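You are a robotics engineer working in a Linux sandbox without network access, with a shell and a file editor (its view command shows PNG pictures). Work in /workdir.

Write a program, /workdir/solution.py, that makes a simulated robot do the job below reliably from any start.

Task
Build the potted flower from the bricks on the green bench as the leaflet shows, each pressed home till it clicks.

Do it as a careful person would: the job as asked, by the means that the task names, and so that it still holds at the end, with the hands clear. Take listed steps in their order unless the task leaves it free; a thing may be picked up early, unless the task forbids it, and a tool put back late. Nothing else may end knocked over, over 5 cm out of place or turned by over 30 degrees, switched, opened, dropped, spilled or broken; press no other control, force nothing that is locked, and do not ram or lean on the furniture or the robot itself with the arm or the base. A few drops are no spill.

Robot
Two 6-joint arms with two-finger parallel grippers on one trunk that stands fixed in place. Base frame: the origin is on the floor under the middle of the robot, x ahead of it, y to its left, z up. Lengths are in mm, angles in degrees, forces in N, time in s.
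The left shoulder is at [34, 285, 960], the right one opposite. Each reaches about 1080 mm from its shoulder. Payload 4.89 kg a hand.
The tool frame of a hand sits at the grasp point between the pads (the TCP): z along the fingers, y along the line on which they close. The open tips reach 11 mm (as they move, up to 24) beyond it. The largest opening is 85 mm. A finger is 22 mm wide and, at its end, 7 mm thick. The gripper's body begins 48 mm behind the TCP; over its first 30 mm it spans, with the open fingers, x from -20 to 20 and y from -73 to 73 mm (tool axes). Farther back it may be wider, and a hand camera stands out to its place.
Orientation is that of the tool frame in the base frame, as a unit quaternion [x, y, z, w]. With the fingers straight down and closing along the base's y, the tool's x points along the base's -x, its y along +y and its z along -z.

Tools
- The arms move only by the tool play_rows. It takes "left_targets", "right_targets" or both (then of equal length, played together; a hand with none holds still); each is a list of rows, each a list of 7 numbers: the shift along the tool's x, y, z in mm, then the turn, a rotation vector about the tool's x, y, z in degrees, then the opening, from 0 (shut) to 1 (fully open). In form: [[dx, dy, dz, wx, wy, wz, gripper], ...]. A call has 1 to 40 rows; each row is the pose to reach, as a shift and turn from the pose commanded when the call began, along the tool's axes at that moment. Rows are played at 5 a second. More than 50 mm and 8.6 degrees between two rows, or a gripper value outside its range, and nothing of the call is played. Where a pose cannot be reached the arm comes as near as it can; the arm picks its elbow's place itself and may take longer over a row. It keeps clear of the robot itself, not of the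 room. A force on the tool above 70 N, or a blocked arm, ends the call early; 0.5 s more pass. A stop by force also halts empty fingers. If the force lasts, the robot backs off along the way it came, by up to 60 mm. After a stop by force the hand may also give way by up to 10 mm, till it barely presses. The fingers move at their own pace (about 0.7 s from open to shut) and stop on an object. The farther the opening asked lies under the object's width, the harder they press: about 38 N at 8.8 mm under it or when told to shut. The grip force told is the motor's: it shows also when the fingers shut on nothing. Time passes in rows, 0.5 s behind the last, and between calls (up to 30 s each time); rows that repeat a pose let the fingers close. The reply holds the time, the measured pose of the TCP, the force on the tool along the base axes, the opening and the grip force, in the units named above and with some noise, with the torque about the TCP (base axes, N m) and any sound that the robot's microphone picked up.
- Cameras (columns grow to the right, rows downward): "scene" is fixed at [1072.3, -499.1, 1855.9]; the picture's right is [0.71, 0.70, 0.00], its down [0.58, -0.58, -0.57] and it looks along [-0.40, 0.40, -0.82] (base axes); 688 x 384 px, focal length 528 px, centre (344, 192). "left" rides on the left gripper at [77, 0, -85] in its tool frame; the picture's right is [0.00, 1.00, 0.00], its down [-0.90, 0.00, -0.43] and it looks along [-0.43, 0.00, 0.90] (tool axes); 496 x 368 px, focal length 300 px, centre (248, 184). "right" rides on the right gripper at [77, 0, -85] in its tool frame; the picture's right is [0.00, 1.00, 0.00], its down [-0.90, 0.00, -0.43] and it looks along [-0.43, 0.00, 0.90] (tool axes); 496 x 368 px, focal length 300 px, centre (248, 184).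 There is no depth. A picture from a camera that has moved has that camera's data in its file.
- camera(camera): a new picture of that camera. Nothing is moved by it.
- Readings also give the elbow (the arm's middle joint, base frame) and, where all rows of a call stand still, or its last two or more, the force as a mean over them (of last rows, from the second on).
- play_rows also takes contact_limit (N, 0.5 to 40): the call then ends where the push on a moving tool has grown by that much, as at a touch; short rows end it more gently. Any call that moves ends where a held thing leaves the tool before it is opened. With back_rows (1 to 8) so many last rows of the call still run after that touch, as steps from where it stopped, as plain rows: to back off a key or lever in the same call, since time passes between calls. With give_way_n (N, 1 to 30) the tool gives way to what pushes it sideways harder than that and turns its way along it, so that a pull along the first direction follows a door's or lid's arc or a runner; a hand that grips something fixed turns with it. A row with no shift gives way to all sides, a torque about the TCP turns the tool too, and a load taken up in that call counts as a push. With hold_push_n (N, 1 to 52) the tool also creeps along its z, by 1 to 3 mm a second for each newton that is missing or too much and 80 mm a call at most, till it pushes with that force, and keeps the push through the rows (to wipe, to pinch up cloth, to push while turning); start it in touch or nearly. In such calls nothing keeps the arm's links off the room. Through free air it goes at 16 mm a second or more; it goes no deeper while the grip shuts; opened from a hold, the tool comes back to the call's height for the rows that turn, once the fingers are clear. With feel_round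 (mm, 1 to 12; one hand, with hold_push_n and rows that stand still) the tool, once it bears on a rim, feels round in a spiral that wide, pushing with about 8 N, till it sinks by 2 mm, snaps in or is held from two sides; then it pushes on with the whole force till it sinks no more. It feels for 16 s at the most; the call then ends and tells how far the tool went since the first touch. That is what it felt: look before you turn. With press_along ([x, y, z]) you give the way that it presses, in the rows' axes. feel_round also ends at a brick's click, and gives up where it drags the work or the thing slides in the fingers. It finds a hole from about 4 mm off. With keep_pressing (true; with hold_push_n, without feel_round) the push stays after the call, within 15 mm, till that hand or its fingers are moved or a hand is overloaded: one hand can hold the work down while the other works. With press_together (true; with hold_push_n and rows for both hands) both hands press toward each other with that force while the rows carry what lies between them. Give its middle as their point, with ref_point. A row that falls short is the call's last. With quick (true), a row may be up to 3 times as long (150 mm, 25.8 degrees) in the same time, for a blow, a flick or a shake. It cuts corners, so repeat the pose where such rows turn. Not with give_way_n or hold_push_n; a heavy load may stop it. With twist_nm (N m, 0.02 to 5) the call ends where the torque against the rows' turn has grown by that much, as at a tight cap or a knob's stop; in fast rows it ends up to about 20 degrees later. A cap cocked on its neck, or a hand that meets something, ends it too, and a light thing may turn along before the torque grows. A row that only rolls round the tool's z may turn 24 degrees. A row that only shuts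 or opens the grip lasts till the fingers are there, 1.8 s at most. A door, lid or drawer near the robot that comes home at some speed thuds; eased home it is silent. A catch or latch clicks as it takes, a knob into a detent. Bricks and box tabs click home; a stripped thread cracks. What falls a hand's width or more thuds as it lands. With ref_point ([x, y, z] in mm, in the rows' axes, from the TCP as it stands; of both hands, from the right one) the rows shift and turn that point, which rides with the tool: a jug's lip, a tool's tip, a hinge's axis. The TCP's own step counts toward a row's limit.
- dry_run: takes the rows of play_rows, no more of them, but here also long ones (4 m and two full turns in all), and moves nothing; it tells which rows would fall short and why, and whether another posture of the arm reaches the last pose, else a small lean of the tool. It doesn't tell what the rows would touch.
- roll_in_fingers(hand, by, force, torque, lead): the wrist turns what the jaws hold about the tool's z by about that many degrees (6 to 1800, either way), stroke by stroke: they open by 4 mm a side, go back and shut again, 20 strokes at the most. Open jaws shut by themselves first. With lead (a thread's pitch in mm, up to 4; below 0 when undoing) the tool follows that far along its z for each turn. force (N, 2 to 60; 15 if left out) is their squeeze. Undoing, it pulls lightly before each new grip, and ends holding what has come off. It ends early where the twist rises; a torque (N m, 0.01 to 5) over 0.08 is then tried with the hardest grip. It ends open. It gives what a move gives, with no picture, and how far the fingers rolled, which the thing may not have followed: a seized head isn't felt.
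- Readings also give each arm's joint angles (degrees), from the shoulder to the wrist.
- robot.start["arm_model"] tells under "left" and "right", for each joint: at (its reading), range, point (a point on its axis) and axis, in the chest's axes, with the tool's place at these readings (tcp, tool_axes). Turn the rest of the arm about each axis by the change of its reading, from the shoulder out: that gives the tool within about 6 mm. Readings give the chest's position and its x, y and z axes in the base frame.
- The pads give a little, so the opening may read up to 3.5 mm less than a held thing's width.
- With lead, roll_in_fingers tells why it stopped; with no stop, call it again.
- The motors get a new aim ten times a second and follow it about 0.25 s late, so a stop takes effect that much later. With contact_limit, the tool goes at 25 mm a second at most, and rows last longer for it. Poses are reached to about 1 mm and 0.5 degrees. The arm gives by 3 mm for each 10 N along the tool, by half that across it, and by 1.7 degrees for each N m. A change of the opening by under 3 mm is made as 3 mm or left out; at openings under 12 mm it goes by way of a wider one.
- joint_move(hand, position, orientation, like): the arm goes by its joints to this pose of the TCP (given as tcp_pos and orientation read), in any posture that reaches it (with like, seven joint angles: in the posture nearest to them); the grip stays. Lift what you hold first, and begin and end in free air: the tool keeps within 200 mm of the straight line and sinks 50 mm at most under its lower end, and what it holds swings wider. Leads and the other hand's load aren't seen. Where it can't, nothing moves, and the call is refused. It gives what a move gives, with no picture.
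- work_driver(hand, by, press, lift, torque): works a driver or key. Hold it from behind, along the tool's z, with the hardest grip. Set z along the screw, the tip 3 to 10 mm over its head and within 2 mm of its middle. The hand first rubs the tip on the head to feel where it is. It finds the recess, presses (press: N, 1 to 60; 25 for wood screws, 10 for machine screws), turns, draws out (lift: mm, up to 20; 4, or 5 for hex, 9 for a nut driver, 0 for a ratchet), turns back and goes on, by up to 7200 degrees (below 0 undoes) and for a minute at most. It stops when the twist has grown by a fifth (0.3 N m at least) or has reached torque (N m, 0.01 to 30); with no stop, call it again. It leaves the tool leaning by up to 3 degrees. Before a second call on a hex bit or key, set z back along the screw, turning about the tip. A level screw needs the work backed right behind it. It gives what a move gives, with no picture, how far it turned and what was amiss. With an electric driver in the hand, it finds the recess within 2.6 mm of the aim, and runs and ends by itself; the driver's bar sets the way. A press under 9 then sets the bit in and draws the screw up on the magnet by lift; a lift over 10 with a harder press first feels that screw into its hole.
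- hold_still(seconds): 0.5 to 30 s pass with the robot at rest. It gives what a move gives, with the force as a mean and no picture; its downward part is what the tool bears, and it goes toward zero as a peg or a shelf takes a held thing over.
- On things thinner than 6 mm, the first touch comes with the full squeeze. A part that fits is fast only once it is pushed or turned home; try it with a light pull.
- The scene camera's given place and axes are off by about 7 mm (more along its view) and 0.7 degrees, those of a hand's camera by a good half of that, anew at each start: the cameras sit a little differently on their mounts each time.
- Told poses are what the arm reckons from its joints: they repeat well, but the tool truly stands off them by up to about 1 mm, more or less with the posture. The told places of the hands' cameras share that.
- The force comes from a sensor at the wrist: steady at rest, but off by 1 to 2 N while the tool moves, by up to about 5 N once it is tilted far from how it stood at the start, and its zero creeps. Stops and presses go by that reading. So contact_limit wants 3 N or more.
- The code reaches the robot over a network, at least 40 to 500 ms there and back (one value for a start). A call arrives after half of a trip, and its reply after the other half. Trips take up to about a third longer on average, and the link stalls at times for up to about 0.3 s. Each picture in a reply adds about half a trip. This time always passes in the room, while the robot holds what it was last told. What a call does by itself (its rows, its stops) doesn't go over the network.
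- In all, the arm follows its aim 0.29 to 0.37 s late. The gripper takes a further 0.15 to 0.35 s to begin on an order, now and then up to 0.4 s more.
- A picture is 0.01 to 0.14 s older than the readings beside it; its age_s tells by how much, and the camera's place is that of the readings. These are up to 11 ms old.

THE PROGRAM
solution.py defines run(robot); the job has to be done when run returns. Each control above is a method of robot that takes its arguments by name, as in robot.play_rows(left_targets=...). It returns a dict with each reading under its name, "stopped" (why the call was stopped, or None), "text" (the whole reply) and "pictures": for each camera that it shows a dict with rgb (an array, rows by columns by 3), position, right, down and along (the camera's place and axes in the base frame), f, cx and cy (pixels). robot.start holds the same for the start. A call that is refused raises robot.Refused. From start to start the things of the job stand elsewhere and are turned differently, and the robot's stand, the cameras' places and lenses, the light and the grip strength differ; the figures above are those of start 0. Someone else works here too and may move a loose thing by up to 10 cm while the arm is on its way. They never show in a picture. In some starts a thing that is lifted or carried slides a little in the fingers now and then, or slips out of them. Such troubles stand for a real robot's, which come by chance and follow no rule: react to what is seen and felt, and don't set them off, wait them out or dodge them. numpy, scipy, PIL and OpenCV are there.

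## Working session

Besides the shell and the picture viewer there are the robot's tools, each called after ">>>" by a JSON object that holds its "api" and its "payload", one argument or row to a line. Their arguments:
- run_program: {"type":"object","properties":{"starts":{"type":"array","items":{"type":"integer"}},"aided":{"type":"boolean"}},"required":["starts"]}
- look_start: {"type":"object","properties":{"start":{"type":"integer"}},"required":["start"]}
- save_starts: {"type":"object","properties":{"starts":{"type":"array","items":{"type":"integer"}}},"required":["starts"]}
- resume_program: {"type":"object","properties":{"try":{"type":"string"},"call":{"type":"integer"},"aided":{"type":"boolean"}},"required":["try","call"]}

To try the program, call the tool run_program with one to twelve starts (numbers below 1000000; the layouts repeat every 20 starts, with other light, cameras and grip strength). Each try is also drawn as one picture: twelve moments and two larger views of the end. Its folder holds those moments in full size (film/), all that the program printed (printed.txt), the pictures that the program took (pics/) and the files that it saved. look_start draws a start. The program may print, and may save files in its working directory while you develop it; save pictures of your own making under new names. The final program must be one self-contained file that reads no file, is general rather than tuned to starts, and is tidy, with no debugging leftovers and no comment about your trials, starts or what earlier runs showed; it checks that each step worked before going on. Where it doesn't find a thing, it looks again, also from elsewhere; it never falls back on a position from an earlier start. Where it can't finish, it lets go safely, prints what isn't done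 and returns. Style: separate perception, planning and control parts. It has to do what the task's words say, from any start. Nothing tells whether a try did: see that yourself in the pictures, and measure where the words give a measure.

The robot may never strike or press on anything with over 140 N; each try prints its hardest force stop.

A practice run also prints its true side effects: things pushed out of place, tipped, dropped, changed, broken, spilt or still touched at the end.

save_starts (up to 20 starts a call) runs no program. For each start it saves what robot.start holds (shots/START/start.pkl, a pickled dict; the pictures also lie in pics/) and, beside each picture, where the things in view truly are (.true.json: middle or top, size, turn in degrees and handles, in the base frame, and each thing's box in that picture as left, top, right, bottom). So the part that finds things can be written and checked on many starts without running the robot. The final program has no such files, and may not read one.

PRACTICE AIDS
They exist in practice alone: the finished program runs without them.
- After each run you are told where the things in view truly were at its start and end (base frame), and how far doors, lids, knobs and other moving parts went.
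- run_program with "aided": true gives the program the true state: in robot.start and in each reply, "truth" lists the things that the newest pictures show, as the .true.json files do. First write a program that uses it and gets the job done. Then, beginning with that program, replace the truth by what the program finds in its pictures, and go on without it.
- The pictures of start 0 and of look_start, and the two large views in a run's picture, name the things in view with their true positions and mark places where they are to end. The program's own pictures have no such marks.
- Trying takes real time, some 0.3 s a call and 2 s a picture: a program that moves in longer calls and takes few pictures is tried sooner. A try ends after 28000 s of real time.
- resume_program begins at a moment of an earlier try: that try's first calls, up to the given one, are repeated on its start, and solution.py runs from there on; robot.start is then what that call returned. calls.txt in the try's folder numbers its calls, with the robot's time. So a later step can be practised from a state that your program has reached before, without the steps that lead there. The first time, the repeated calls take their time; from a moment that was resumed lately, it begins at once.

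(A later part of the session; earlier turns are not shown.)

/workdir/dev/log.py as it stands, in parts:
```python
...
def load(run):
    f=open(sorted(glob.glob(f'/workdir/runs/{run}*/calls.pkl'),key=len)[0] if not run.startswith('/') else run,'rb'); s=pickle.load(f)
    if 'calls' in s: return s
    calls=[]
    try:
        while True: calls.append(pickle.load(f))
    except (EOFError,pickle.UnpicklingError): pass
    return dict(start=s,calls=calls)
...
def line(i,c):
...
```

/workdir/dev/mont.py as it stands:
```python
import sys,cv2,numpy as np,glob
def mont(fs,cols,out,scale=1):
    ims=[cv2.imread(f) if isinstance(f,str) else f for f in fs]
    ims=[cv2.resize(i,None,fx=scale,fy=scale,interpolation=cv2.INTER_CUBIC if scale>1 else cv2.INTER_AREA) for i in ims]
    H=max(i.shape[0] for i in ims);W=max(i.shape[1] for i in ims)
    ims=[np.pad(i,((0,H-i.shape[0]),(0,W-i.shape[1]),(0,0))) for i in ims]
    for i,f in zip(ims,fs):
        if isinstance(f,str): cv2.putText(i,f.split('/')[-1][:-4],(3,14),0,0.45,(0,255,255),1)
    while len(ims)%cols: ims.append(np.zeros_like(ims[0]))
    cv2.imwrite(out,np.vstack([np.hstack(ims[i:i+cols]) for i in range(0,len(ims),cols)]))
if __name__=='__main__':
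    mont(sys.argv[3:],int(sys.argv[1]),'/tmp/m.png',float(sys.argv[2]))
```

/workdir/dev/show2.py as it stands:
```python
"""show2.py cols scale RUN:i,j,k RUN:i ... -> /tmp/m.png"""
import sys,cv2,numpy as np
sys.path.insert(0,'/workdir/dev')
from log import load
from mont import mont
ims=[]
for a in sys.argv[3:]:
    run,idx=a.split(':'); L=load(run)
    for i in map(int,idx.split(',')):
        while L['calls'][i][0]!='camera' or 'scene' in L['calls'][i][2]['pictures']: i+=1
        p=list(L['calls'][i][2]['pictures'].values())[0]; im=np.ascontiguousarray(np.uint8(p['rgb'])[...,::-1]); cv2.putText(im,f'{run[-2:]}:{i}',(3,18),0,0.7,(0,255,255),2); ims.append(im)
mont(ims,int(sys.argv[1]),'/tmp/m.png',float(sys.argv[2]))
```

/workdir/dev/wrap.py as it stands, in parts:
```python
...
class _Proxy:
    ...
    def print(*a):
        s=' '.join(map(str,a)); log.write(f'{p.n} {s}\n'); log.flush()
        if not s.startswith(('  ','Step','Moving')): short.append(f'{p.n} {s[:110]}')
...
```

>>> {"api": "run_program", "payload": {
  "starts": [1011,2412,3714,4815,5916,6017,7118,8219,9320,10401,11502,12603]
}}

```text
start 1011: the program ran to its end; ended at 813 s after 372 calls; force stops 0; side effects: none; picture: runs/026_start1011/film.png
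truly, at the start (base frame, mm): blue base plate middle [550.0, -438.0, 745.0], turned 37.0 degrees; orange two-by-four brick middle [680.0, -434.0, 752.0], turned 47.0 degrees; orange two-by-four brick middle [390.0, -439.0, 752.0], turned -102.0 degrees; orange two-by-four brick middle [901.0, -613.0, 752.0], turned 152.0 degrees; orange two-by-four brick middle [521.0, -97.0, 752.0], turned 14.0 degrees; black two-by-four building plate middle [766.0, -768.0, 745.0], turned 134.0 degrees; black two-by-four building plate middle [585.0, -297.0, 745.0], turned -56.0 degrees; green two-by-two brick middle [369.0, -349.0, 752.0], turned 136.0 degrees; green two-by-six building plate middle [469.0, -221.0, 745.0], turned -19.0 degrees; green two-by-two brick middle [674.0, -295.0, 752.0], turned -98.0 degrees; red two-by-four brick middle [446.0, -376.0, 752.0], turned 111.0 degrees; yellow two-by-two brick middle [502.0, -309.0, 752.0], turned -46.0 degrees; red two-by-two brick middle [377.0, -239.0, 752.0], turned -27.0 degrees; red two-by-two brick middle [798.0, -447.0, 752.0], turned -138.0 degrees; red two-by-four brick middle [737.0, -559.0, 752.0], turned -17.0 degrees; white two-by-two building tile middle [648.0, -367.0, 743.0], turned -58.0 degrees
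truly, at the end (base frame, mm): blue base plate middle [550.0, -437.0, 745.0], turned 39.0 degrees; orange two-by-four brick middle [562.0, -427.0, 777.0], turned 129.0 degrees; orange two-by-four brick middle [540.0, -425.0, 758.0], turned -141.0 degrees; orange two-by-four brick middle [560.0, -450.0, 758.0], turned -141.0 degrees; orange two-by-four brick middle [537.0, -447.0, 777.0], turned -51.0 degrees; black two-by-four building plate middle [540.0, -425.0, 790.0], turned 39.0 degrees; black two-by-four building plate middle [560.0, -450.0, 790.0], turned -141.0 degrees; green two-by-two brick middle [550.0, -437.0, 829.0], turned 129.0 degrees; green two-by-six building plate middle [550.0, -437.0, 816.0], turned 39.0 degrees; green two-by-two brick middle [550.0, -437.0, 803.0], turned -51.0 degrees; red two-by-four brick middle [550.0, -437.0, 886.0], turned -141.0 degrees; yellow two-by-two brick middle [550.0, -437.0, 867.0], turned -51.0 degrees; red two-by-two brick middle [526.0, -457.0, 867.0], turned -51.0 degrees; red two-by-two brick middle [575.0, -417.0, 867.0], turned -141.0 degrees; red two-by-four brick middle [550.0, -437.0, 848.0], turned 39.0 degrees; white two-by-two building tile middle [551.0, -437.0, 897.0], turned 129.0 degrees
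371 The potted flower is built.
1 notes, 372 calls, 60 pics, cpu 51s, real 1236s, rss 211MB

start 2412: the program ran to its end; ended at 709 s after 389 calls; force stops 0; side effects: none; picture: runs/026_start2412/film.png
truly, at the start (base frame, mm): blue base plate middle [500.0, 46.0, 745.0], turned -53.0 degrees; orange two-by-four brick middle [536.0, -98.0, 752.0], turned -160.0 degrees; orange two-by-four brick middle [348.0, 83.0, 752.0], turned -21.0 degrees; orange two-by-four brick middle [889.0, 171.0, 752.0], turned -100.0 degrees; orange two-by-four brick middle [319.0, 2.0, 752.0], turned -178.0 degrees; black two-by-four building plate middle [866.0, 62.0, 745.0], turned -57.0 degrees; black two-by-four building plate middle [574.0, 167.0, 745.0], turned 78.0 degrees; green two-by-two brick middle [394.0, -37.0, 752.0], turned -9.0 degrees; green two-by-six building plate middle [614.0, -69.0, 745.0], turned -95.0 degrees; green two-by-two brick middle [842.0, -156.0, 752.0], turned 75.0 degrees; red two-by-four brick middle [661.0, 64.0, 752.0], turned 36.0 degrees; yellow two-by-two brick middle [427.0, -127.0, 752.0], turned 34.0 degrees; red two-by-two brick middle [536.0, -155.0, 752.0], turned -178.0 degrees; red two-by-two brick middle [712.0, 155.0, 752.0], turned -85.0 degrees; red two-by-four brick middle [717.0, -122.0, 752.0], turned -154.0 degrees; white two-by-two building tile middle [799.0, 112.0, 743.0], turned 60.0 degrees
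truly, at the end (base frame, mm): blue base plate middle [497.0, 47.0, 745.0], turned -53.0 degrees; orange two-by-four brick middle [507.0, 34.0, 758.0], turned -143.0 degrees; orange two-by-four brick middle [510.0, 57.0, 777.0], turned -53.0 degrees; orange two-by-four brick middle [484.0, 37.0, 777.0], turned 127.0 degrees; black two-by-four building plate middle [507.0, 34.0, 790.0], turned 37.0 degrees; black two-by-four building plate middle [487.0, 60.0, 790.0], turned 37.0 degrees; green two-by-two brick middle [497.0, 47.0, 803.0], turned -53.0 degrees; green two-by-six building plate middle [497.0, 47.0, 816.0], turned -143.0 degrees; green two-by-two brick middle [497.0, 47.0, 829.0], turned 127.0 degrees; red two-by-four brick middle [498.0, 47.0, 886.0], turned 37.0 degrees; yellow two-by-two brick middle [498.0, 47.0, 867.0], turned 37.0 degrees; red two-by-two brick middle [472.0, 28.0, 867.0], turned -143.0 degrees; red two-by-two brick middle [523.0, 67.0, 867.0], turned -53.0 degrees; red two-by-four brick middle [498.0, 47.0, 848.0], turned -143.0 degrees; white two-by-two building tile middle [498.0, 47.0, 897.0], turned 37.0 degrees
388 The potted flower is built.
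1 notes, 389 calls, 64 pics, cpu 52s, real 1068s, rss 214MB

start 3714: the program ran to its end; ended at 716 s after 367 calls; force stops 0; side effects: none; picture: runs/026_start3714/film.png
truly, at the start (base frame, mm): blue base plate middle [566.0, -83.0, 745.0], turned 93.0 degrees; orange two-by-four brick middle [882.0, 76.0, 752.0], turned -176.0 degrees; orange two-by-four brick middle [412.0, -132.0, 752.0], turned 141.0 degrees; orange two-by-four brick middle [734.0, -199.0, 752.0], turned 14.0 degrees; orange two-by-four brick middle [504.0, -206.0, 752.0], turned 158.0 degrees; black two-by-four building plate middle [776.0, -76.0, 745.0], turned -17.0 degrees; black two-by-four building plate middle [316.0, -69.0, 745.0], turned 114.0 degrees; green two-by-two brick middle [340.0, -195.0, 752.0], turned 114.0 degrees; green two-by-six building plate middle [404.0, 13.0, 745.0], turned 4.0 degrees; green two-by-two brick middle [531.0, 49.0, 752.0], turned -64.0 degrees; red two-by-four brick middle [889.0, -103.0, 752.0], turned 103.0 degrees; yellow two-by-two brick middle [595.0, 39.0, 752.0], turned 5.0 degrees; red two-by-two brick middle [331.0, 81.0, 752.0], turned -106.0 degrees; red two-by-two brick middle [688.0, -63.0, 752.0], turned 54.0 degrees; red two-by-four brick middle [700.0, 38.0, 752.0], turned 111.0 degrees; white two-by-two building tile middle [838.0, -190.0, 743.0], turned -104.0 degrees
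truly, at the end (base frame, mm): blue base plate middle [567.0, -83.0, 745.0], turned 93.0 degrees; orange two-by-four brick middle [551.0, -84.0, 777.0], turned -87.0 degrees; orange two-by-four brick middle [568.0, -99.0, 758.0], turned 3.0 degrees; orange two-by-four brick middle [583.0, -82.0, 777.0], turned 93.0 degrees; black two-by-four building plate middle [568.0, -99.0, 790.0], turned -177.0 degrees; green two-by-six building plate middle [567.0, -83.0, 816.0], turned 3.0 degrees; green two-by-two brick middle [567.0, -82.0, 829.0], turned -87.0 degrees; red two-by-four brick middle [568.0, -82.0, 886.0], turned 3.0 degrees; yellow two-by-two brick middle [567.0, -82.0, 867.0], turned 3.0 degrees; red two-by-two brick middle [599.0, -80.0, 867.0], turned 3.0 degrees; red two-by-four brick middle [567.0, -82.0, 848.0], turned 3.0 degrees; white two-by-two building tile middle [568.0, -82.0, 897.0], turned -87.0 degrees
46 Trouble: the red 2x4 brick is not as it was.
366 The potted flower is built.
2 notes, 367 calls, 60 pics, cpu 58s, real 1091s, rss 214MB

start 4815: the program ran to its end; ended at 856 s after 467 calls; force stops 0; side effects: none; picture: runs/026_start4815/film.png
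truly, at the start (base frame, mm): blue base plate middle [604.0, -36.0, 745.0], turned 163.0 degrees; orange two-by-four brick middle [719.0, -208.0, 752.0], turned 10.0 degrees; orange two-by-four brick middle [434.0, -77.0, 752.0], turned 142.0 degrees; orange two-by-four brick middle [620.0, -189.0, 752.0], turned 133.0 degrees; orange two-by-four brick middle [328.0, -125.0, 752.0], turned 162.0 degrees; black two-by-four building plate middle [746.0, -48.0, 745.0], turned -22.0 degrees; black two-by-four building plate middle [537.0, -186.0, 745.0], turned 7.0 degrees; green two-by-two brick middle [460.0, 10.0, 752.0], turned -138.0 degrees; green two-by-six building plate middle [318.0, -3.0, 745.0], turned 71.0 degrees; green two-by-two brick middle [887.0, -164.0, 752.0], turned -142.0 degrees; red two-by-four brick middle [968.0, -129.0, 752.0], turned -45.0 degrees; yellow two-by-two brick middle [385.0, 27.0, 752.0], turned -178.0 degrees; red two-by-two brick middle [532.0, 73.0, 752.0], turned -146.0 degrees; red two-by-two brick middle [793.0, 105.0, 752.0], turned 130.0 degrees; red two-by-four brick middle [890.0, -14.0, 752.0], turned 100.0 degrees; white two-by-two building tile middle [758.0, -146.0, 743.0], turned -174.0 degrees
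truly, at the end (base frame, mm): blue base plate middle [604.0, -35.0, 745.0], turned 161.0 degrees; orange two-by-four brick middle [619.0, -41.0, 758.0], turned 71.0 degrees; orange two-by-four brick middle [609.0, -20.0, 777.0], turned 161.0 degrees; orange two-by-four brick middle [599.0, -50.0, 777.0], turned 161.0 degrees; black two-by-four building plate middle [619.0, -41.0, 790.0], turned -109.0 degrees; green two-by-two brick middle [604.0, -35.0, 803.0], turned -109.0 degrees; green two-by-six building plate middle [604.0, -35.0, 816.0], turned 71.0 degrees; green two-by-two brick middle [604.0, -35.0, 829.0], turned -109.0 degrees; red two-by-four brick middle [604.0, -35.0, 848.0], turned 71.0 degrees; yellow two-by-two brick middle [604.0, -35.0, 867.0], turned 161.0 degrees; red two-by-two brick middle [615.0, -5.0, 867.0], turned -109.0 degrees; red two-by-two brick middle [594.0, -66.0, 867.0], turned 161.0 degrees; red two-by-four brick middle [604.0, -35.0, 886.0], turned 71.0 degrees; white two-by-two building tile middle [604.0, -35.0, 897.0], turned -109.0 degrees
466 The potted flower is built.
1 notes, 467 calls, 69 pics, cpu 62s, real 1217s, rss 214MB

start 5916: the program ran to its end; ended at 772 s after 402 calls; force stops 0; side effects: none; picture: runs/026_start5916/film.png
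truly, at the start (base frame, mm): blue base plate middle [651.0, -64.0, 745.0], turned -65.0 degrees; orange two-by-four brick middle [619.0, 163.0, 752.0], turned 139.0 degrees; orange two-by-four brick middle [338.0, -46.0, 752.0], turned -154.0 degrees; orange two-by-four brick middle [938.0, -84.0, 752.0], turned -16.0 degrees; orange two-by-four brick middle [462.0, -24.0, 752.0], turned 57.0 degrees; black two-by-four building plate middle [536.0, 116.0, 745.0], turned 115.0 degrees; black two-by-four building plate middle [452.0, -122.0, 745.0], turned -129.0 degrees; green two-by-two brick middle [297.0, -125.0, 752.0], turned 67.0 degrees; green two-by-six building plate middle [323.0, 218.0, 745.0], turned 138.0 degrees; green two-by-two brick middle [613.0, 38.0, 752.0], turned -114.0 degrees; red two-by-four brick middle [815.0, -141.0, 752.0], turned 76.0 degrees; yellow two-by-two brick middle [404.0, 149.0, 752.0], turned -14.0 degrees; red two-by-two brick middle [349.0, 91.0, 752.0], turned -67.0 degrees; red two-by-two brick middle [753.0, -9.0, 752.0], turned 107.0 degrees; red two-by-four brick middle [772.0, 140.0, 752.0], turned 8.0 degrees; white two-by-two building tile middle [849.0, 110.0, 743.0], turned 1.0 degrees
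truly, at the end (base frame, mm): blue base plate middle [651.0, -62.0, 745.0], turned -65.0 degrees; orange two-by-four brick middle [644.0, -48.0, 758.0], turned -154.0 degrees; orange two-by-four brick middle [637.0, -69.0, 777.0], turned -64.0 degrees; orange two-by-four brick middle [666.0, -55.0, 777.0], turned -64.0 degrees; orange two-by-four brick middle [658.0, -77.0, 758.0], turned 26.0 degrees; black two-by-four building plate middle [658.0, -77.0, 790.0], turned -155.0 degrees; green two-by-two brick middle [651.0, -62.0, 803.0], turned 25.0 degrees; green two-by-six building plate middle [651.0, -62.0, 816.0], turned 25.0 degrees; green two-by-two brick middle [651.0, -62.0, 829.0], turned -155.0 degrees; red two-by-four brick middle [652.0, -61.0, 886.0], turned 26.0 degrees; yellow two-by-two brick middle [652.0, -62.0, 867.0], turned -64.0 degrees; red two-by-two brick middle [623.0, -75.0, 867.0], turned -64.0 degrees; red two-by-two brick middle [681.0, -48.0, 867.0], turned 26.0 degrees; red two-by-four brick middle [652.0, -62.0, 848.0], turned 26.0 degrees; white two-by-two building tile middle [652.0, -61.0, 897.0], turned 25.0 degrees
401 The potted flower is built.
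1 notes, 402 calls, 70 pics, cpu 63s, real 1196s, rss 215MB

start 6017: the program ran to its end; ended at 976 s after 569 calls; force stops 0; side effects: none; picture: runs/026_start6017/film.png
truly, at the start (base frame, mm): blue base plate middle [629.0, -96.0, 745.0], turned 175.0 degrees; orange two-by-four brick middle [769.0, -136.0, 752.0], turned -33.0 degrees; orange two-by-four brick middle [523.0, -52.0, 752.0], turned 94.0 degrees; orange two-by-four brick middle [634.0, -208.0, 752.0], turned 167.0 degrees; orange two-by-four brick middle [367.0, -196.0, 752.0], turned -141.0 degrees; black two-by-four building plate middle [664.0, 26.0, 745.0], turned 107.0 degrees; black two-by-four building plate middle [476.0, -152.0, 745.0], turned -114.0 degrees; green two-by-two brick middle [339.0, 54.0, 752.0], turned 98.0 degrees; green two-by-six building plate middle [373.0, -32.0, 745.0], turned -41.0 degrees; green two-by-two brick middle [803.0, -204.0, 752.0], turned 104.0 degrees; red two-by-four brick middle [845.0, -34.0, 752.0], turned 168.0 degrees; yellow two-by-two brick middle [593.0, 120.0, 752.0], turned 5.0 degrees; red two-by-two brick middle [450.0, 112.0, 752.0], turned -87.0 degrees; red two-by-two brick middle [936.0, -127.0, 752.0], turned -53.0 degrees; red two-by-four brick middle [743.0, -52.0, 752.0], turned 103.0 degrees; white two-by-two building tile middle [522.0, 68.0, 743.0], turned -41.0 degrees
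truly, at the end (base frame, mm): blue base plate middle [630.0, -98.0, 745.0], turned 176.0 degrees; orange two-by-four brick middle [646.0, -99.0, 777.0], turned -94.0 degrees; orange two-by-four brick middle [631.0, -82.0, 758.0], turned 176.0 degrees; orange two-by-four brick middle [614.0, -96.0, 777.0], turned -94.0 degrees; orange two-by-four brick middle [629.0, -114.0, 758.0], turned 176.0 degrees; black two-by-four building plate middle [629.0, -114.0, 790.0], turned 176.0 degrees; green two-by-two brick middle [630.0, -98.0, 829.0], turned 86.0 degrees; green two-by-six building plate middle [630.0, -98.0, 816.0], turned 176.0 degrees; green two-by-two brick middle [630.0, -98.0, 803.0], turned 86.0 degrees; red two-by-four brick middle [630.0, -98.0, 848.0], turned 176.0 degrees; yellow two-by-two brick middle [631.0, -98.0, 867.0], turned -4.0 degrees; red two-by-two brick middle [662.0, -100.0, 867.0], turned 176.0 degrees; red two-by-two brick middle [599.0, -95.0, 867.0], turned -94.0 degrees; red two-by-four brick middle [631.0, -98.0, 886.0], turned -4.0 degrees; white two-by-two building tile middle [631.0, -98.0, 897.0], turned -94.0 degrees
218 Trouble: the black 2x4 plate has slid in the fingers.
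262 Trouble: the black 2x4 plate has slid in the fingers.
306 Trouble: the black 2x4 plate has slid in the fingers.
567 The potted flower is built.
4 notes, 569 calls, 108 pics, cpu 80s, real 1457s, rss 213MB

start 7118: the program ran to its end; ended at 923 s after 490 calls; force stops 0; side effects: none; picture: runs/026_start7118/film.png
truly, at the start (base frame, mm): blue base plate middle [676.0, -34.0, 745.0], turned 77.0 degrees; orange two-by-four brick middle [995.0, -62.0, 752.0], turned 111.0 degrees; orange two-by-four brick middle [387.0, -172.0, 752.0], turned -22.0 degrees; orange two-by-four brick middle [632.0, -158.0, 752.0], turned -9.0 degrees; orange two-by-four brick middle [355.0, 37.0, 752.0], turned -156.0 degrees; black two-by-four building plate middle [903.0, -25.0, 745.0], turned -105.0 degrees; black two-by-four building plate middle [555.0, -5.0, 745.0], turned 30.0 degrees; green two-by-two brick middle [553.0, -192.0, 752.0], turned -132.0 degrees; green two-by-six building plate middle [376.0, -80.0, 745.0], turned -175.0 degrees; green two-by-two brick middle [769.0, -177.0, 752.0], turned 175.0 degrees; red two-by-four brick middle [919.0, -154.0, 752.0], turned 21.0 degrees; yellow two-by-two brick middle [630.0, 114.0, 752.0], turned 57.0 degrees; red two-by-two brick middle [464.0, -100.0, 752.0], turned 17.0 degrees; red two-by-two brick middle [567.0, -98.0, 752.0], turned 11.0 degrees; red two-by-four brick middle [804.0, 35.0, 752.0], turned -135.0 degrees; white two-by-two building tile middle [785.0, -100.0, 743.0], turned -157.0 degrees
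truly, at the end (base frame, mm): blue base plate middle [676.0, -32.0, 745.0], turned 78.0 degrees; orange two-by-four brick middle [679.0, -17.0, 758.0], turned 168.0 degrees; orange two-by-four brick middle [692.0, -36.0, 777.0], turned -102.0 degrees; orange two-by-four brick middle [660.0, -29.0, 777.0], turned 78.0 degrees; orange two-by-four brick middle [673.0, -48.0, 758.0], turned 168.0 degrees; black two-by-four building plate middle [679.0, -17.0, 790.0], turned 168.0 degrees; black two-by-four building plate middle [673.0, -48.0, 790.0], turned -12.0 degrees; green two-by-two brick middle [676.0, -32.0, 803.0], turned -102.0 degrees; green two-by-six building plate middle [676.0, -32.0, 816.0], turned 168.0 degrees; green two-by-two brick middle [676.0, -32.0, 829.0], turned 168.0 degrees; red two-by-four brick middle [676.0, -32.0, 848.0], turned -12.0 degrees; yellow two-by-two brick middle [677.0, -33.0, 867.0], turned 78.0 degrees; red two-by-two brick middle [645.0, -26.0, 867.0], turned -12.0 degrees; red two-by-two brick middle [708.0, -39.0, 867.0], turned -12.0 degrees; red two-by-four brick middle [677.0, -33.0, 886.0], turned -12.0 degrees; white two-by-two building tile middle [677.0, -33.0, 897.0], turned 168.0 degrees
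157 Trouble: the right arm was stopped in row 2 (right hand): the held thing left the tool.
218 Trouble: the black 2x4 plate has slid in the fingers.
473 A joint may have sprung, so the flower gets a last press from the top.
489 The potted flower is built.
4 notes, 490 calls, 78 pics, cpu 68s, real 1310s, rss 212MB

start 8219: the program ran to its end; ended at 1128 s after 515 calls; force stops 0; side effects: none; picture: runs/026_start8219/film.png
truly, at the start (base frame, mm): blue base plate middle [704.0, 116.0, 745.0], turned 180.0 degrees; orange two-by-four brick middle [927.0, 319.0, 752.0], turned -163.0 degrees; orange two-by-four brick middle [356.0, -29.0, 752.0], turned -29.0 degrees; orange two-by-four brick middle [664.0, 228.0, 752.0], turned 13.0 degrees; orange two-by-four brick middle [392.0, 79.0, 752.0], turned -143.0 degrees; black two-by-four building plate middle [578.0, 198.0, 745.0], turned 25.0 degrees; black two-by-four building plate middle [666.0, -3.0, 745.0], turned 135.0 degrees; green two-by-two brick middle [558.0, 73.0, 752.0], turned 152.0 degrees; green two-by-six building plate middle [396.0, 188.0, 745.0], turned -99.0 degrees; green two-by-two brick middle [575.0, -34.0, 752.0], turned 57.0 degrees; red two-by-four brick middle [880.0, 48.0, 752.0], turned 27.0 degrees; yellow two-by-two brick middle [488.0, -19.0, 752.0], turned 28.0 degrees; red two-by-two brick middle [473.0, 91.0, 752.0], turned -177.0 degrees; red two-by-two brick middle [767.0, 31.0, 752.0], turned -75.0 degrees; red two-by-four brick middle [840.0, -48.0, 752.0], turned 108.0 degrees; white two-by-two building tile middle [833.0, 153.0, 743.0], turned -78.0 degrees
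truly, at the end (base frame, mm): orange two-by-four brick middle [725.0, 117.0, 777.0], turned 88.0 degrees; orange two-by-four brick middle [693.0, 118.0, 777.0], turned 88.0 degrees; black two-by-four building plate middle [710.0, 134.0, 790.0], turned -2.0 degrees; green two-by-six building plate middle [709.0, 118.0, 816.0], turned 179.0 degrees; red two-by-four brick middle [710.0, 118.0, 848.0], turned -1.0 degrees
458 Trouble: the red 2x4 brick has slid in the fingers.
514 The potted flower is built.
2 notes, 515 calls, 81 pics, cpu 72s, real 1477s, rss 200MB

start 9320: the program ran to its end; ended at 710 s after 318 calls; force stops 0; side effects: none; picture: runs/026_start9320/film.png
truly, at the start (base frame, mm): blue base plate middle [598.0, -29.0, 745.0], turned 171.0 degrees; orange two-by-four brick middle [569.0, 161.0, 752.0], turned -108.0 degrees; orange two-by-four brick middle [248.0, 155.0, 752.0], turned -85.0 degrees; orange two-by-four brick middle [636.0, 95.0, 752.0], turned 97.0 degrees; orange two-by-four brick middle [468.0, -115.0, 752.0], turned 131.0 degrees; black two-by-four building plate middle [650.0, -147.0, 745.0], turned 79.0 degrees; black two-by-four building plate middle [371.0, -128.0, 745.0], turned -107.0 degrees; green two-by-two brick middle [358.0, -36.0, 752.0], turned 169.0 degrees; green two-by-six building plate middle [320.0, 111.0, 745.0], turned 61.0 degrees; green two-by-two brick middle [485.0, 57.0, 752.0], turned -179.0 degrees; red two-by-four brick middle [739.0, -33.0, 752.0], turned -75.0 degrees; yellow two-by-two brick middle [464.0, 0.0, 752.0], turned -8.0 degrees; red two-by-two brick middle [404.0, 107.0, 752.0], turned 178.0 degrees; red two-by-two brick middle [773.0, 81.0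, 752.0], turned -105.0 degrees; red two-by-four brick middle [707.0, 124.0, 752.0], turned 77.0 degrees; white two-by-two building tile middle [783.0, -138.0, 743.0], turned -135.0 degrees
truly, at the end (base frame, mm): blue base plate middle [533.0, -32.0, 745.0], turned 168.0 degrees; orange two-by-four brick middle [549.0, -35.0, 758.0], turned -102.0 degrees; orange two-by-four brick middle [530.0, -48.0, 777.0], turned 168.0 degrees; orange two-by-four brick middle [536.0, -16.0, 777.0], turned 168.0 degrees; orange two-by-four brick middle [517.0, -29.0, 758.0], turned 78.0 degrees; black two-by-four building plate middle [650.0, -147.0, 745.0], turned 79.0 degrees; black two-by-four building plate middle [371.0, -128.0, 745.0], turned -107.0 degrees; green two-by-two brick middle [358.0, -36.0, 752.0], turned 169.0 degrees; green two-by-six building plate middle [320.0, 111.0, 745.0], turned 61.0 degrees; green two-by-two brick middle [485.0, 57.0, 752.0], turned -179.0 degrees; red two-by-four brick middle [739.0, -33.0, 752.0], turned -75.0 degrees; yellow two-by-two brick middle [392.0, 15.0, 752.0], turned -2.0 degrees; red two-by-two brick middle [404.0, 107.0, 752.0], turned 178.0 degrees; red two-by-two brick middle [773.0, 81.0, 752.0], turned -105.0 degrees; red two-by-four brick middle [707.0, 124.0, 752.0], turned 77.0 degrees; white two-by-two building tile middle [783.0, -138.0, 743.0], turned -135.0 degrees
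294 Trouble: the fingers did not reach the bench beside the black 2x4 plate.
305 Trouble: the fingers did not reach the bench beside the black 2x4 plate.
315 Trouble: the fingers did not reach the bench beside the black 2x4 plate.
317 Not finished: the black 2x4 plate of step 4 could not be set in. Still to be set in: black 2x4 plate (step 4),
16 notes, 318 calls, 82 pics, cpu 69s, real 1022s, rss 214MB

start 10401: the program ran to its end; ended at 953 s after 494 calls; force stops 0; side effects: none; picture: runs/026_start10401/film.png
truly, at the start (base frame, mm): blue base plate middle [606.0, -26.0, 745.0], turned 2.0 degrees; orange two-by-four brick middle [661.0, 191.0, 752.0], turned -63.0 degrees; orange two-by-four brick middle [366.0, 16.0, 752.0], turned 173.0 degrees; orange two-by-four brick middle [481.0, 131.0, 752.0], turned -134.0 degrees; orange two-by-four brick middle [451.0, 31.0, 752.0], turned -90.0 degrees; black two-by-four building plate middle [855.0, 61.0, 745.0], turned -2.0 degrees; black two-by-four building plate middle [506.0, 235.0, 745.0], turned -52.0 degrees; green two-by-two brick middle [472.0, -39.0, 752.0], turned 49.0 degrees; green two-by-six building plate middle [341.0, 132.0, 745.0], turned 117.0 degrees; green two-by-two brick middle [723.0, 103.0, 752.0], turned 172.0 degrees; red two-by-four brick middle [782.0, 256.0, 752.0], turned -52.0 degrees; yellow two-by-two brick middle [728.0, 31.0, 752.0], turned 146.0 degrees; red two-by-two brick middle [671.0, 93.0, 752.0], turned -83.0 degrees; red two-by-two brick middle [874.0, 206.0, 752.0], turned 27.0 degrees; red two-by-four brick middle [949.0, 231.0, 752.0], turned 49.0 degrees; white two-by-two building tile middle [696.0, -54.0, 743.0], turned -62.0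 degrees
truly, at the end (base frame, mm): blue base plate middle [607.0, -28.0, 745.0], turned 1.0 degrees; orange two-by-four brick middle [607.0, -12.0, 758.0], turned 1.0 degrees; orange two-by-four brick middle [591.0, -28.0, 777.0], turned -89.0 degrees; orange two-by-four brick middle [623.0, -27.0, 777.0], turned 91.0 degrees; orange two-by-four brick middle [608.0, -43.0, 758.0], turned -179.0 degrees; black two-by-four building plate middle [608.0, -43.0, 790.0], turned 1.0 degrees; green two-by-two brick middle [607.0, -27.0, 803.0], turned 1.0 degrees; green two-by-six building plate middle [607.0, -27.0, 816.0], turned 1.0 degrees; green two-by-two brick middle [607.0, -27.0, 829.0], turned -179.0 degrees; red two-by-four brick middle [608.0, -27.0, 886.0], turned -179.0 degrees; yellow two-by-two brick middle [608.0, -27.0, 867.0], turned -179.0 degrees; red two-by-two brick middle [640.0, -27.0, 867.0], turned -89.0 degrees; red two-by-two brick middle [576.0, -28.0, 867.0], turned 1.0 degrees; red two-by-four brick middle [608.0, -27.0, 848.0], turned 1.0 degrees; white two-by-two building tile middle [608.0, -27.0, 897.0], turned -89.0 degrees
493 The potted flower is built.
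1 notes, 494 calls, 89 pics, cpu 78s, real 1312s, rss 211MB

start 11502: the program ran to its end; ended at 996 s after 470 calls; force stops 0; side effects: none; picture: runs/026_start11502/film.png
truly, at the start (base frame, mm): blue base plate middle [627.0, 77.0, 745.0], turned -82.0 degrees; orange two-by-four brick middle [953.0, 219.0, 752.0], turned 71.0 degrees; orange two-by-four brick middle [421.0, -34.0, 752.0], turned -176.0 degrees; orange two-by-four brick middle [786.0, 39.0, 752.0], turned -49.0 degrees; orange two-by-four brick middle [779.0, -55.0, 752.0], turned -38.0 degrees; black two-by-four building plate middle [779.0, 217.0, 745.0], turned 73.0 degrees; black two-by-four building plate middle [588.0, 205.0, 745.0], turned -114.0 degrees; green two-by-two brick middle [519.0, 242.0, 752.0], turned -75.0 degrees; green two-by-six building plate middle [537.0, -12.0, 745.0], turned -93.0 degrees; green two-by-two brick middle [974.0, 134.0, 752.0], turned 12.0 degrees; red two-by-four brick middle [888.0, 68.0, 752.0], turned 166.0 degrees; yellow two-by-two brick middle [742.0, 129.0, 752.0], turned 111.0 degrees; red two-by-two brick middle [440.0, 112.0, 752.0], turned -73.0 degrees; red two-by-two brick middle [702.0, 212.0, 752.0], turned -30.0 degrees; red two-by-four brick middle [1050.0, -38.0, 752.0], turned -159.0 degrees; white two-by-two building tile middle [908.0, 128.0, 743.0], turned -86.0 degrees
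truly, at the end (base frame, mm): blue base plate middle [626.0, 74.0, 745.0], turned -82.0 degrees; orange two-by-four brick middle [629.0, 59.0, 758.0], turned 8.0 degrees; orange two-by-four brick middle [642.0, 77.0, 777.0], turned -82.0 degrees; black two-by-four building plate middle [629.0, 59.0, 790.0], turned -172.0 degrees; black two-by-four building plate middle [624.0, 90.0, 790.0], turned 8.0 degrees; green two-by-two brick middle [627.0, 75.0, 803.0], turned -82.0 degrees; green two-by-six building plate middle [627.0, 75.0, 816.0], turned -172.0 degrees; green two-by-two brick middle [627.0, 75.0, 829.0], turned -82.0 degrees; red two-by-four brick middle [627.0, 75.0, 848.0], turned -172.0 degrees; red two-by-two brick middle [659.0, 79.0, 867.0], turned -171.0 degrees; red two-by-two brick middle [595.0, 70.0, 867.0], turned -82.0 degrees; red two-by-four brick middle [627.0, 75.0, 886.0], turned -172.0 degrees; white two-by-two building tile middle [627.0, 75.0, 897.0], turned -82.0 degrees
468 The potted flower is built.
1 notes, 470 calls, 83 pics, cpu 73s, real 1296s, rss 213MB

start 12603: the program ran to its end; ended at 792 s after 429 calls; force stops 0; side effects: none; picture: runs/026_start12603/film.png
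truly, at the start (base frame, mm): blue base plate middle [472.0, -32.0, 745.0], turned -87.0 degrees; orange two-by-four brick middle [370.0, 157.0, 752.0], turned -15.0 degrees; orange two-by-four brick middle [440.0, -151.0, 752.0], turned -158.0 degrees; orange two-by-four brick middle [812.0, -124.0, 752.0], turned 142.0 degrees; orange two-by-four brick middle [328.0, -100.0, 752.0], turned -87.0 degrees; black two-by-four building plate middle [883.0, 68.0, 745.0], turned -154.0 degrees; black two-by-four building plate middle [684.0, -84.0, 745.0], turned -167.0 degrees; green two-by-two brick middle [235.0, -2.0, 752.0], turned -89.0 degrees; green two-by-six building plate middle [361.0, 27.0, 745.0], turned 62.0 degrees; green two-by-two brick middle [549.0, 89.0, 752.0], turned 29.0 degrees; red two-by-four brick middle [583.0, -106.0, 752.0], turned 72.0 degrees; yellow two-by-two brick middle [648.0, 108.0, 752.0], turned 17.0 degrees; red two-by-two brick middle [241.0, -92.0, 752.0], turned -53.0 degrees; red two-by-two brick middle [487.0, 108.0, 752.0], turned 138.0 degrees; red two-by-four brick middle [788.0, -32.0, 752.0], turned -88.0 degrees; white two-by-two building tile middle [625.0, -17.0, 743.0], turned 136.0 degrees
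truly, at the end (base frame, mm): blue base plate middle [475.0, -32.0, 745.0], turned -85.0 degrees; orange two-by-four brick middle [491.0, -30.0, 777.0], turned -85.0 degrees; orange two-by-four brick middle [477.0, -48.0, 758.0], turned -175.0 degrees; orange two-by-four brick middle [474.0, -16.0, 758.0], turned -175.0 degrees; orange two-by-four brick middle [459.0, -33.0, 777.0], turned -85.0 degrees; black two-by-four building plate middle [474.0, -16.0, 790.0], turned -175.0 degrees; black two-by-four building plate middle [477.0, -48.0, 790.0], turned -175.0 degrees; green two-by-two brick middle [475.0, -32.0, 829.0], turned -85.0 degrees; green two-by-six building plate middle [475.0, -32.0, 816.0], turned 5.0 degrees; green two-by-two brick middle [475.0, -32.0, 803.0], turned 5.0 degrees; red two-by-four brick middle [475.0, -32.0, 848.0], turned 5.0 degrees; yellow two-by-two brick middle [476.0, -32.0, 867.0], turned 5.0 degrees; red two-by-two brick middle [507.0, -29.0, 867.0], turned -84.0 degrees; red two-by-two brick middle [444.0, -35.0, 867.0], turned 95.0 degrees; red two-by-four brick middle [476.0, -32.0, 886.0], turned -175.0 degrees; white two-by-two building tile middle [476.0, -31.0, 897.0], turned 95.0 degrees
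428 The potted flower is built.
1 notes, 429 calls, 72 pics, cpu 62s, real 1152s, rss 216MB
```

```bash
cd /workdir && grep -v "touch\|first" runs/026_start9320/log.txt | cut -c1-150 | head -60; python3 dev/log.py 026_start9320 18 32 | cut -c1-150; python3 - <<'EOF'
import sys; sys.path.insert(0,'dev')
from log import *
L=load('026_start9320')
print([line(i,c)[:110] for i,c in enumerate(L['calls']) if 'contact_limit' in c[1] and i>160][:6])
EOF
```

```text
25    bench [ 525. -135.  740.] [739.6]
28    bench [630. -30. 740.] [739.6 739.6]
38 Moving the yellow 2x2 brick to where it is easier to take.
38    0.5 right (0, 0, 0, 0) [464.  -1. 749.] [ 0. -0.  1.] [390.  15. 770.] [-2. -0.]
51 Moving the orange 2x4 brick to where it is easier to take.
51    3.0 right (45, 0, 0, 0) [248. 155. 749.] [ 0. -0.  1.] [475. 148. 761.] [-12.  45.]
55 Trouble: the fingers did not reach the bench beside the orange 2x4 brick.
59 Moving the orange 2x4 brick to where it is easier to take.
59    3.9 right (0, 0, -16, 0) [248. 155. 749.] [0. 0. 1.] [284.  -1. 770.] [86.  0.]
93    end -0.2 [-0.3]
96    confirm True [0.98 0.67 1.   0.97] 1.0
96 Step 2: the orange 2x4 brick is pressed home.
115    end -0.1 [-0.3]
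118    confirm True [0.98 0.85 1.   0.98] 0.3
118 Step 2: the orange 2x4 brick is pressed home.
136    end -0.1 [-0.2]
139    confirm True [0.93 1.   1.   0.98] 0.6
139 Step 3: the orange 2x4 brick is pressed home.
160    end -0.5 [-0.7]
163    confirm True [0.9  1.   1.   0.97] 0.6
163 Step 3: the orange 2x4 brick is pressed home.
169 Trouble: the right arm was stopped in row 2 (right hand): the held thing left the tool.
186 Trouble: the fingers did not reach the bench beside the black 2x4 plate.
203 Trouble: the fingers did not reach the bench beside the black 2x4 plate.
213 Trouble: the fingers did not reach the bench beside the black 2x4 plate.
224 Trouble: the fingers did not reach the bench beside the black 2x4 plate.
234 Trouble: the fingers did not reach the bench beside the black 2x4 plate.
244 Trouble: the fingers did not reach the bench beside the black 2x4 plate.
254 Trouble: the fingers did not reach the bench beside the black 2x4 plate.
264 Trouble: the fingers did not reach the bench beside the black 2x4 plate.
274 Trouble: the fingers did not reach the bench beside the black 2x4 plate.
284 Trouble: the fingers did not reach the bench beside the black 2x4 plate.
294 Trouble: the fingers did not reach the bench beside the black 2x4 plate.
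305 Trouble: the fingers did not reach the bench beside the black 2x4 plate.
315 Trouble: the fingers did not reach the bench beside the black 2x4 plate.
317 Not finished: the black 2x4 plate of step 4 could not be set in. Still to be set in: black 2x4 plate (step 4), black 2x4 plate (step 4), green 2x2
18 t54 play r n9 g85  p[583.2  29.9 835.1] (-233, 0) F[0.9 0.  0.8] w85.2  
19 camera right
20 t60 play r n11 g85  p[587.3 -22.6 814.5] (-179, 0) F[0.7 0.  0.6] w85.2  
21 camera right
22 t67 play r n23 g0  p[ 525.5 -134.9  820.4] (32, 0) F[ 0.5  0.1 -0.4] w0.0  
23 t72 play r n30 g0 {'contact_limit': 5.0} p[ 525.1 -135.6  763.7] (32, 0) F[ 0.2 -0.2  1.3] w0.0  stopped in row 22 (right hand): the force on the t
24 t74 play r n6 g0  p[ 524.8 -134.2  819.1] (31, 0) F[ 0.6 -0.1 -0.6] w0.0  
25 t76 play r n7 g0  p[630.1 -30.5 819.2] (34, 0) F[ 0.7 -0.9 -0.7] w0.0  
26 t82 play r n30 g0 {'contact_limit': 5.0} p[630.2 -30.8 763.7] (34, 0) F[ 0.6 -0.5  1.3] w0.0  stopped in row 22 (right hand): the force on the tool
27 t84 play r n6 g0  p[630.  -29.8 819.1] (34, 0) F[0.4 0.4 0. ] w0.0  
28 t94 play r n12 g85  p[ 374.  -178.4 1018.9] (67, 0) F[0.1 0.  0.3] w85.2  
29 camera right
30 t99 play r n13 g85  p[ 674.9   46.  1020.2] (7, 0) F[1.  0.  0.9] w85.2  
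31 camera right
["167 t368 play r n13 g76 {'contact_limit': 5.0} p[ 647.7 -146.2  756.1] (-12, 0) F[ 0.3 -1.2  6. ] w71.2  stopp", "185 t408 play r n13 g76 {'contact_limit': 5.0} p[ 367.7 -126.8  754. ] (-18, 0) F[0.4 0.4 5.1] w76.4  ", "202 t449 play r n13 g76 {'contact_limit': 5.0} p[ 372.5 -128.8  754.2] (-197, 0) F[1.4 0.2 0.6] w76.0  stopped", "212 t471 play r n13 g76 {'contact_limit': 5.0} p[ 652.  -147.   754.1] (-191, 0) F[-0.4  0.4  4.6] w76.4  ", "223 t495 play r n13 g76 {'contact_limit': 5.0} p[ 647.8 -146.3  754.4] (-11, 0) F[1.3 0.3 2.2] w76.4  stopped ", "233 t518 play r n13 g76 {'contact_limit': 5.0} p[ 368.5 -126.4  754.2] (-17, 0) F[0.1 0.4 5.4] w76.8  "]
```

```bash
cd /workdir && python3 dev/log.py 026_start9320 51 66 | cut -c1-170; echo; python3 dev/log.py 026_start9320 163 215 | cut -c1-190; python3 dev/show2.py 3 1 026_start9320:164,170,183,200,210,220
```

```text
51 t148 play r n10 g76  p[258.2 156.3 815.5] (5, 45) F[ 0.9 -0.1 -0.3] w76.4  
52 camera right
53 t151 play r n5 g76  p[260.2 155.8 789.3] (5, 45) F[1.3 0.  0.4] w76.4  
54 t154 play r n13 g76 {'contact_limit': 5.0} p[260.4 156.4 757.7] (5, 45) F[0.4 0.3 3.7] w76.8  
55 t156 hold r n1 g0 {'seconds': 1.0} p[260.4 156.4 757.7] (5, 45) F[ 0.5 -0.1  3.6] w76.8  
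56 t157 play r n5 g76  p[260.4 156.  786.7] (5, 45) F[1.3 0.5 0.1] w76.4  
57 t161 play r n14 g85  p[ 300.7  119.7 1018.6] (36, 0) F[ 0.3 -0.3  0. ] w85.2  
58 camera right
59 t166 play r n11 g44  p[250.2 138.2 824.6] (-265, 0) F[ 0.8 -0.1  1.4] w44.4  
60 camera right
61 t168 play r n5 g44  p[249.7 137.4 798.5] (-266, 0) F[0.5 0.  0.4] w44.4  
62 t171 play r n10 g44 {'contact_limit': 5.0} p[249.2 136.4 774.2] (-266, 0) F[-0.1  0.3  0.3] w44.4  
63 t173 play r n3 g0  p[249.2 136.3 774.3] (-266, 0) F[0.  0.4 0.6] w31.6  
64 t175 play r n5 g0  p[249.1 136.7 804. ] (-266, 0) F[ 0.8  0.2 -0.2] w31.6  
65 t177 play r n7 g0  p[284.6  -1.2 799.9] (86, 0) F[0.1 0.5 0.1] w31.6  

163 t360 play r n16 g76  p[ 649.5 -146.9  812.9] (-12, 0) F[ 0.7 -0.1  0.4] w76.4  
164 camera right
165 t363 play r n5 g76  p[ 646.4 -145.9  787.2] (-11, 0) F[0.9 0.4 0.4] w76.4  
166 t364 play r n3 g76  p[ 647.4 -146.7  787.2] (-11, 0) F[1.3 0.5 0.6] w76.4  
167 t368 play r n13 g76 {'contact_limit': 5.0} p[ 647.7 -146.2  756.1] (-12, 0) F[ 0.3 -1.2  6. ] w71.2  stopped in row 13 (right hand): the force on the tool changed by as mu
168 t369 play r n3 g76  p[ 646.7 -145.5  757.8] (-12, 0) F[0.5 0.5 0.4] w76.0  stopped in row 2 (right hand): the held thing left the tool; the comma
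169 t370 hold r n1 g0 {'seconds': 1.0} p[ 646.6 -145.6  758. ] (-12, 0) F[ 0.5  0.1 -0.5] w76.0  
170 t372 play r n5 g76  p[ 646.6 -145.3  787.8] (-12, 0) F[-0.2  0.2  0.2] w76.0  
171 t375 play r n11 g85  p[ 824.7  -30.3 1019.3] (-3, 0) F[0.9 0.2 0.5] w85.2  
172 camera right
173 t379 play r n8 g85  p[831.   38.5 850.8] (0, 0) F[0.5 0.5 0.7] w85.2  
174 camera right
175 t384 play r n20 g85  p[814.7  23.2 851.6] (-240, -25) F[ 1.4 -0.9  0.5] w85.2  
176 camera right
177 t388 play r n12 g85  p[784.8  40.9 837.5] (-180, 0) F[ 0.7  0.  -0.2] w85.2  
178 camera right
179 t393 play r n10 g85  p[ 625.2 -147.   844.1] (-180, 0) F[0.2 0.1 0.3] w85.2  
180 camera right
181 t400 play r n24 g76  p[ 422.2 -131.9  820.4] (22, 0) F[ 0.6 -0.4  0.5] w76.0  
182 t402 play r n8 g76  p[ 371.  -128.4  813.8] (-17, 0) F[ 0.6 -0.1  1.1] w76.0  
183 camera right
184 t404 play r n5 g76  p[ 368.5 -127.1  786.7] (-17, 0) F[0.4 0.6 0.4] w76.0  
185 t408 play r n13 g76 {'contact_limit': 5.0} p[ 367.7 -126.8  754. ] (-18, 0) F[0.4 0.4 5.1] w76.4  
186 t410 hold r n1 g0 {'seconds': 1.0} p[ 367.7 -126.8  754. ] (-18, 0) F[0.5 0.4 4.9] w76.4  
187 t411 play r n5 g76  p[ 368.3 -126.7  783. ] (-18, 0) F[0.8 0.  0.2] w76.0  
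188 t416 play r n17 g85  p[ 599.7  194.4 1019.3] (79, 0) F[0.7 0.1 0.5] w85.2  
189 camera right
190 t420 play r n11 g85  p[807.3  66.5 851.2] (80, 0) F[0.2 0.3 0.2] w85.2  
191 camera right
192 t426 play r n22 g85  p[797.7  56.2 851.6] (-60, -25) F[0.6 0.4 0.4] w85.2  
193 camera right
194 t429 play r n11 g85  p[787.9  40.2 840.5] (0, -25) F[-0.1  0.5  0.7] w85.2  
195 camera right
196 t435 play r n14 g85  p[ 395.  -129.   843.3] (0, 0) F[1.2 0.3 0.5] w85.2  
197 camera right
198 t441 play r n24 g76  p[ 371.1 -128.1  814.6] (-201, 0) F[0.9 0.1 0.9] w76.0  
199 t443 play r n3 g76  p[ 370.7 -128.7  812.8] (-197, 0) F[ 1.  -0.2  0.8] w76.0  
200 camera right
201 t445 play r n5 g76  p[ 372.6 -128.7  787. ] (-197, 0) F[1.2 0.6 0.6] w76.0  
202 t449 play r n13 g76 {'contact_limit': 5.0} p[ 372.5 -128.8  754.2] (-197, 0) F[1.4 0.2 0.6] w76.0  stopped in row 13 (right hand): the force on the tool changed by as mu
203 t450 hold r n1 g0 {'seconds': 1.0} p[ 372.5 -128.8  754.2] (-197, 0) F[0.9 0.  0.6] w76.0  
204 t452 play r n5 g76  p[ 372.5 -128.8  784.2] (-197, 0) F[1.2 0.1 0.2] w76.0  
205 t456 play r n16 g85  p[ 525.1  269.2 1020.5] (86, 0) F[1.  0.5 0.7] w85.2  
206 camera right
207 t460 play r n14 g85  p[ 373.8 -104.1  843.9] (80, 0) F[0.8 0.1 0.6] w85.2  
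208 camera right
209 t465 play r n15 g76  p[ 649.3 -147.4  812.7] (-192, 0) F[ 1.1 -0.7  0.8] w76.0  
210 camera right
211 t468 play r n5 g76  p[ 651.4 -147.5  787. ] (-191, 0) F[1.  0.2 0.7] w76.0  
212 t471 play r n13 g76 {'contact_limit': 5.0} p[ 652.  -147.   754.1] (-191, 0) F[-0.4  0.4  4.6] w76.4  
213 t473 hold r n1 g0 {'seconds': 1.0} p[ 652.  -147.   754.1] (-191, 0) F[-0.5  0.7  5.1] w76.4  
214 t474 play r n5 g76  p[ 651.8 -147.2  782.4] (-191, 0) F[ 1.  -0.1  0.5] w76.0  
```

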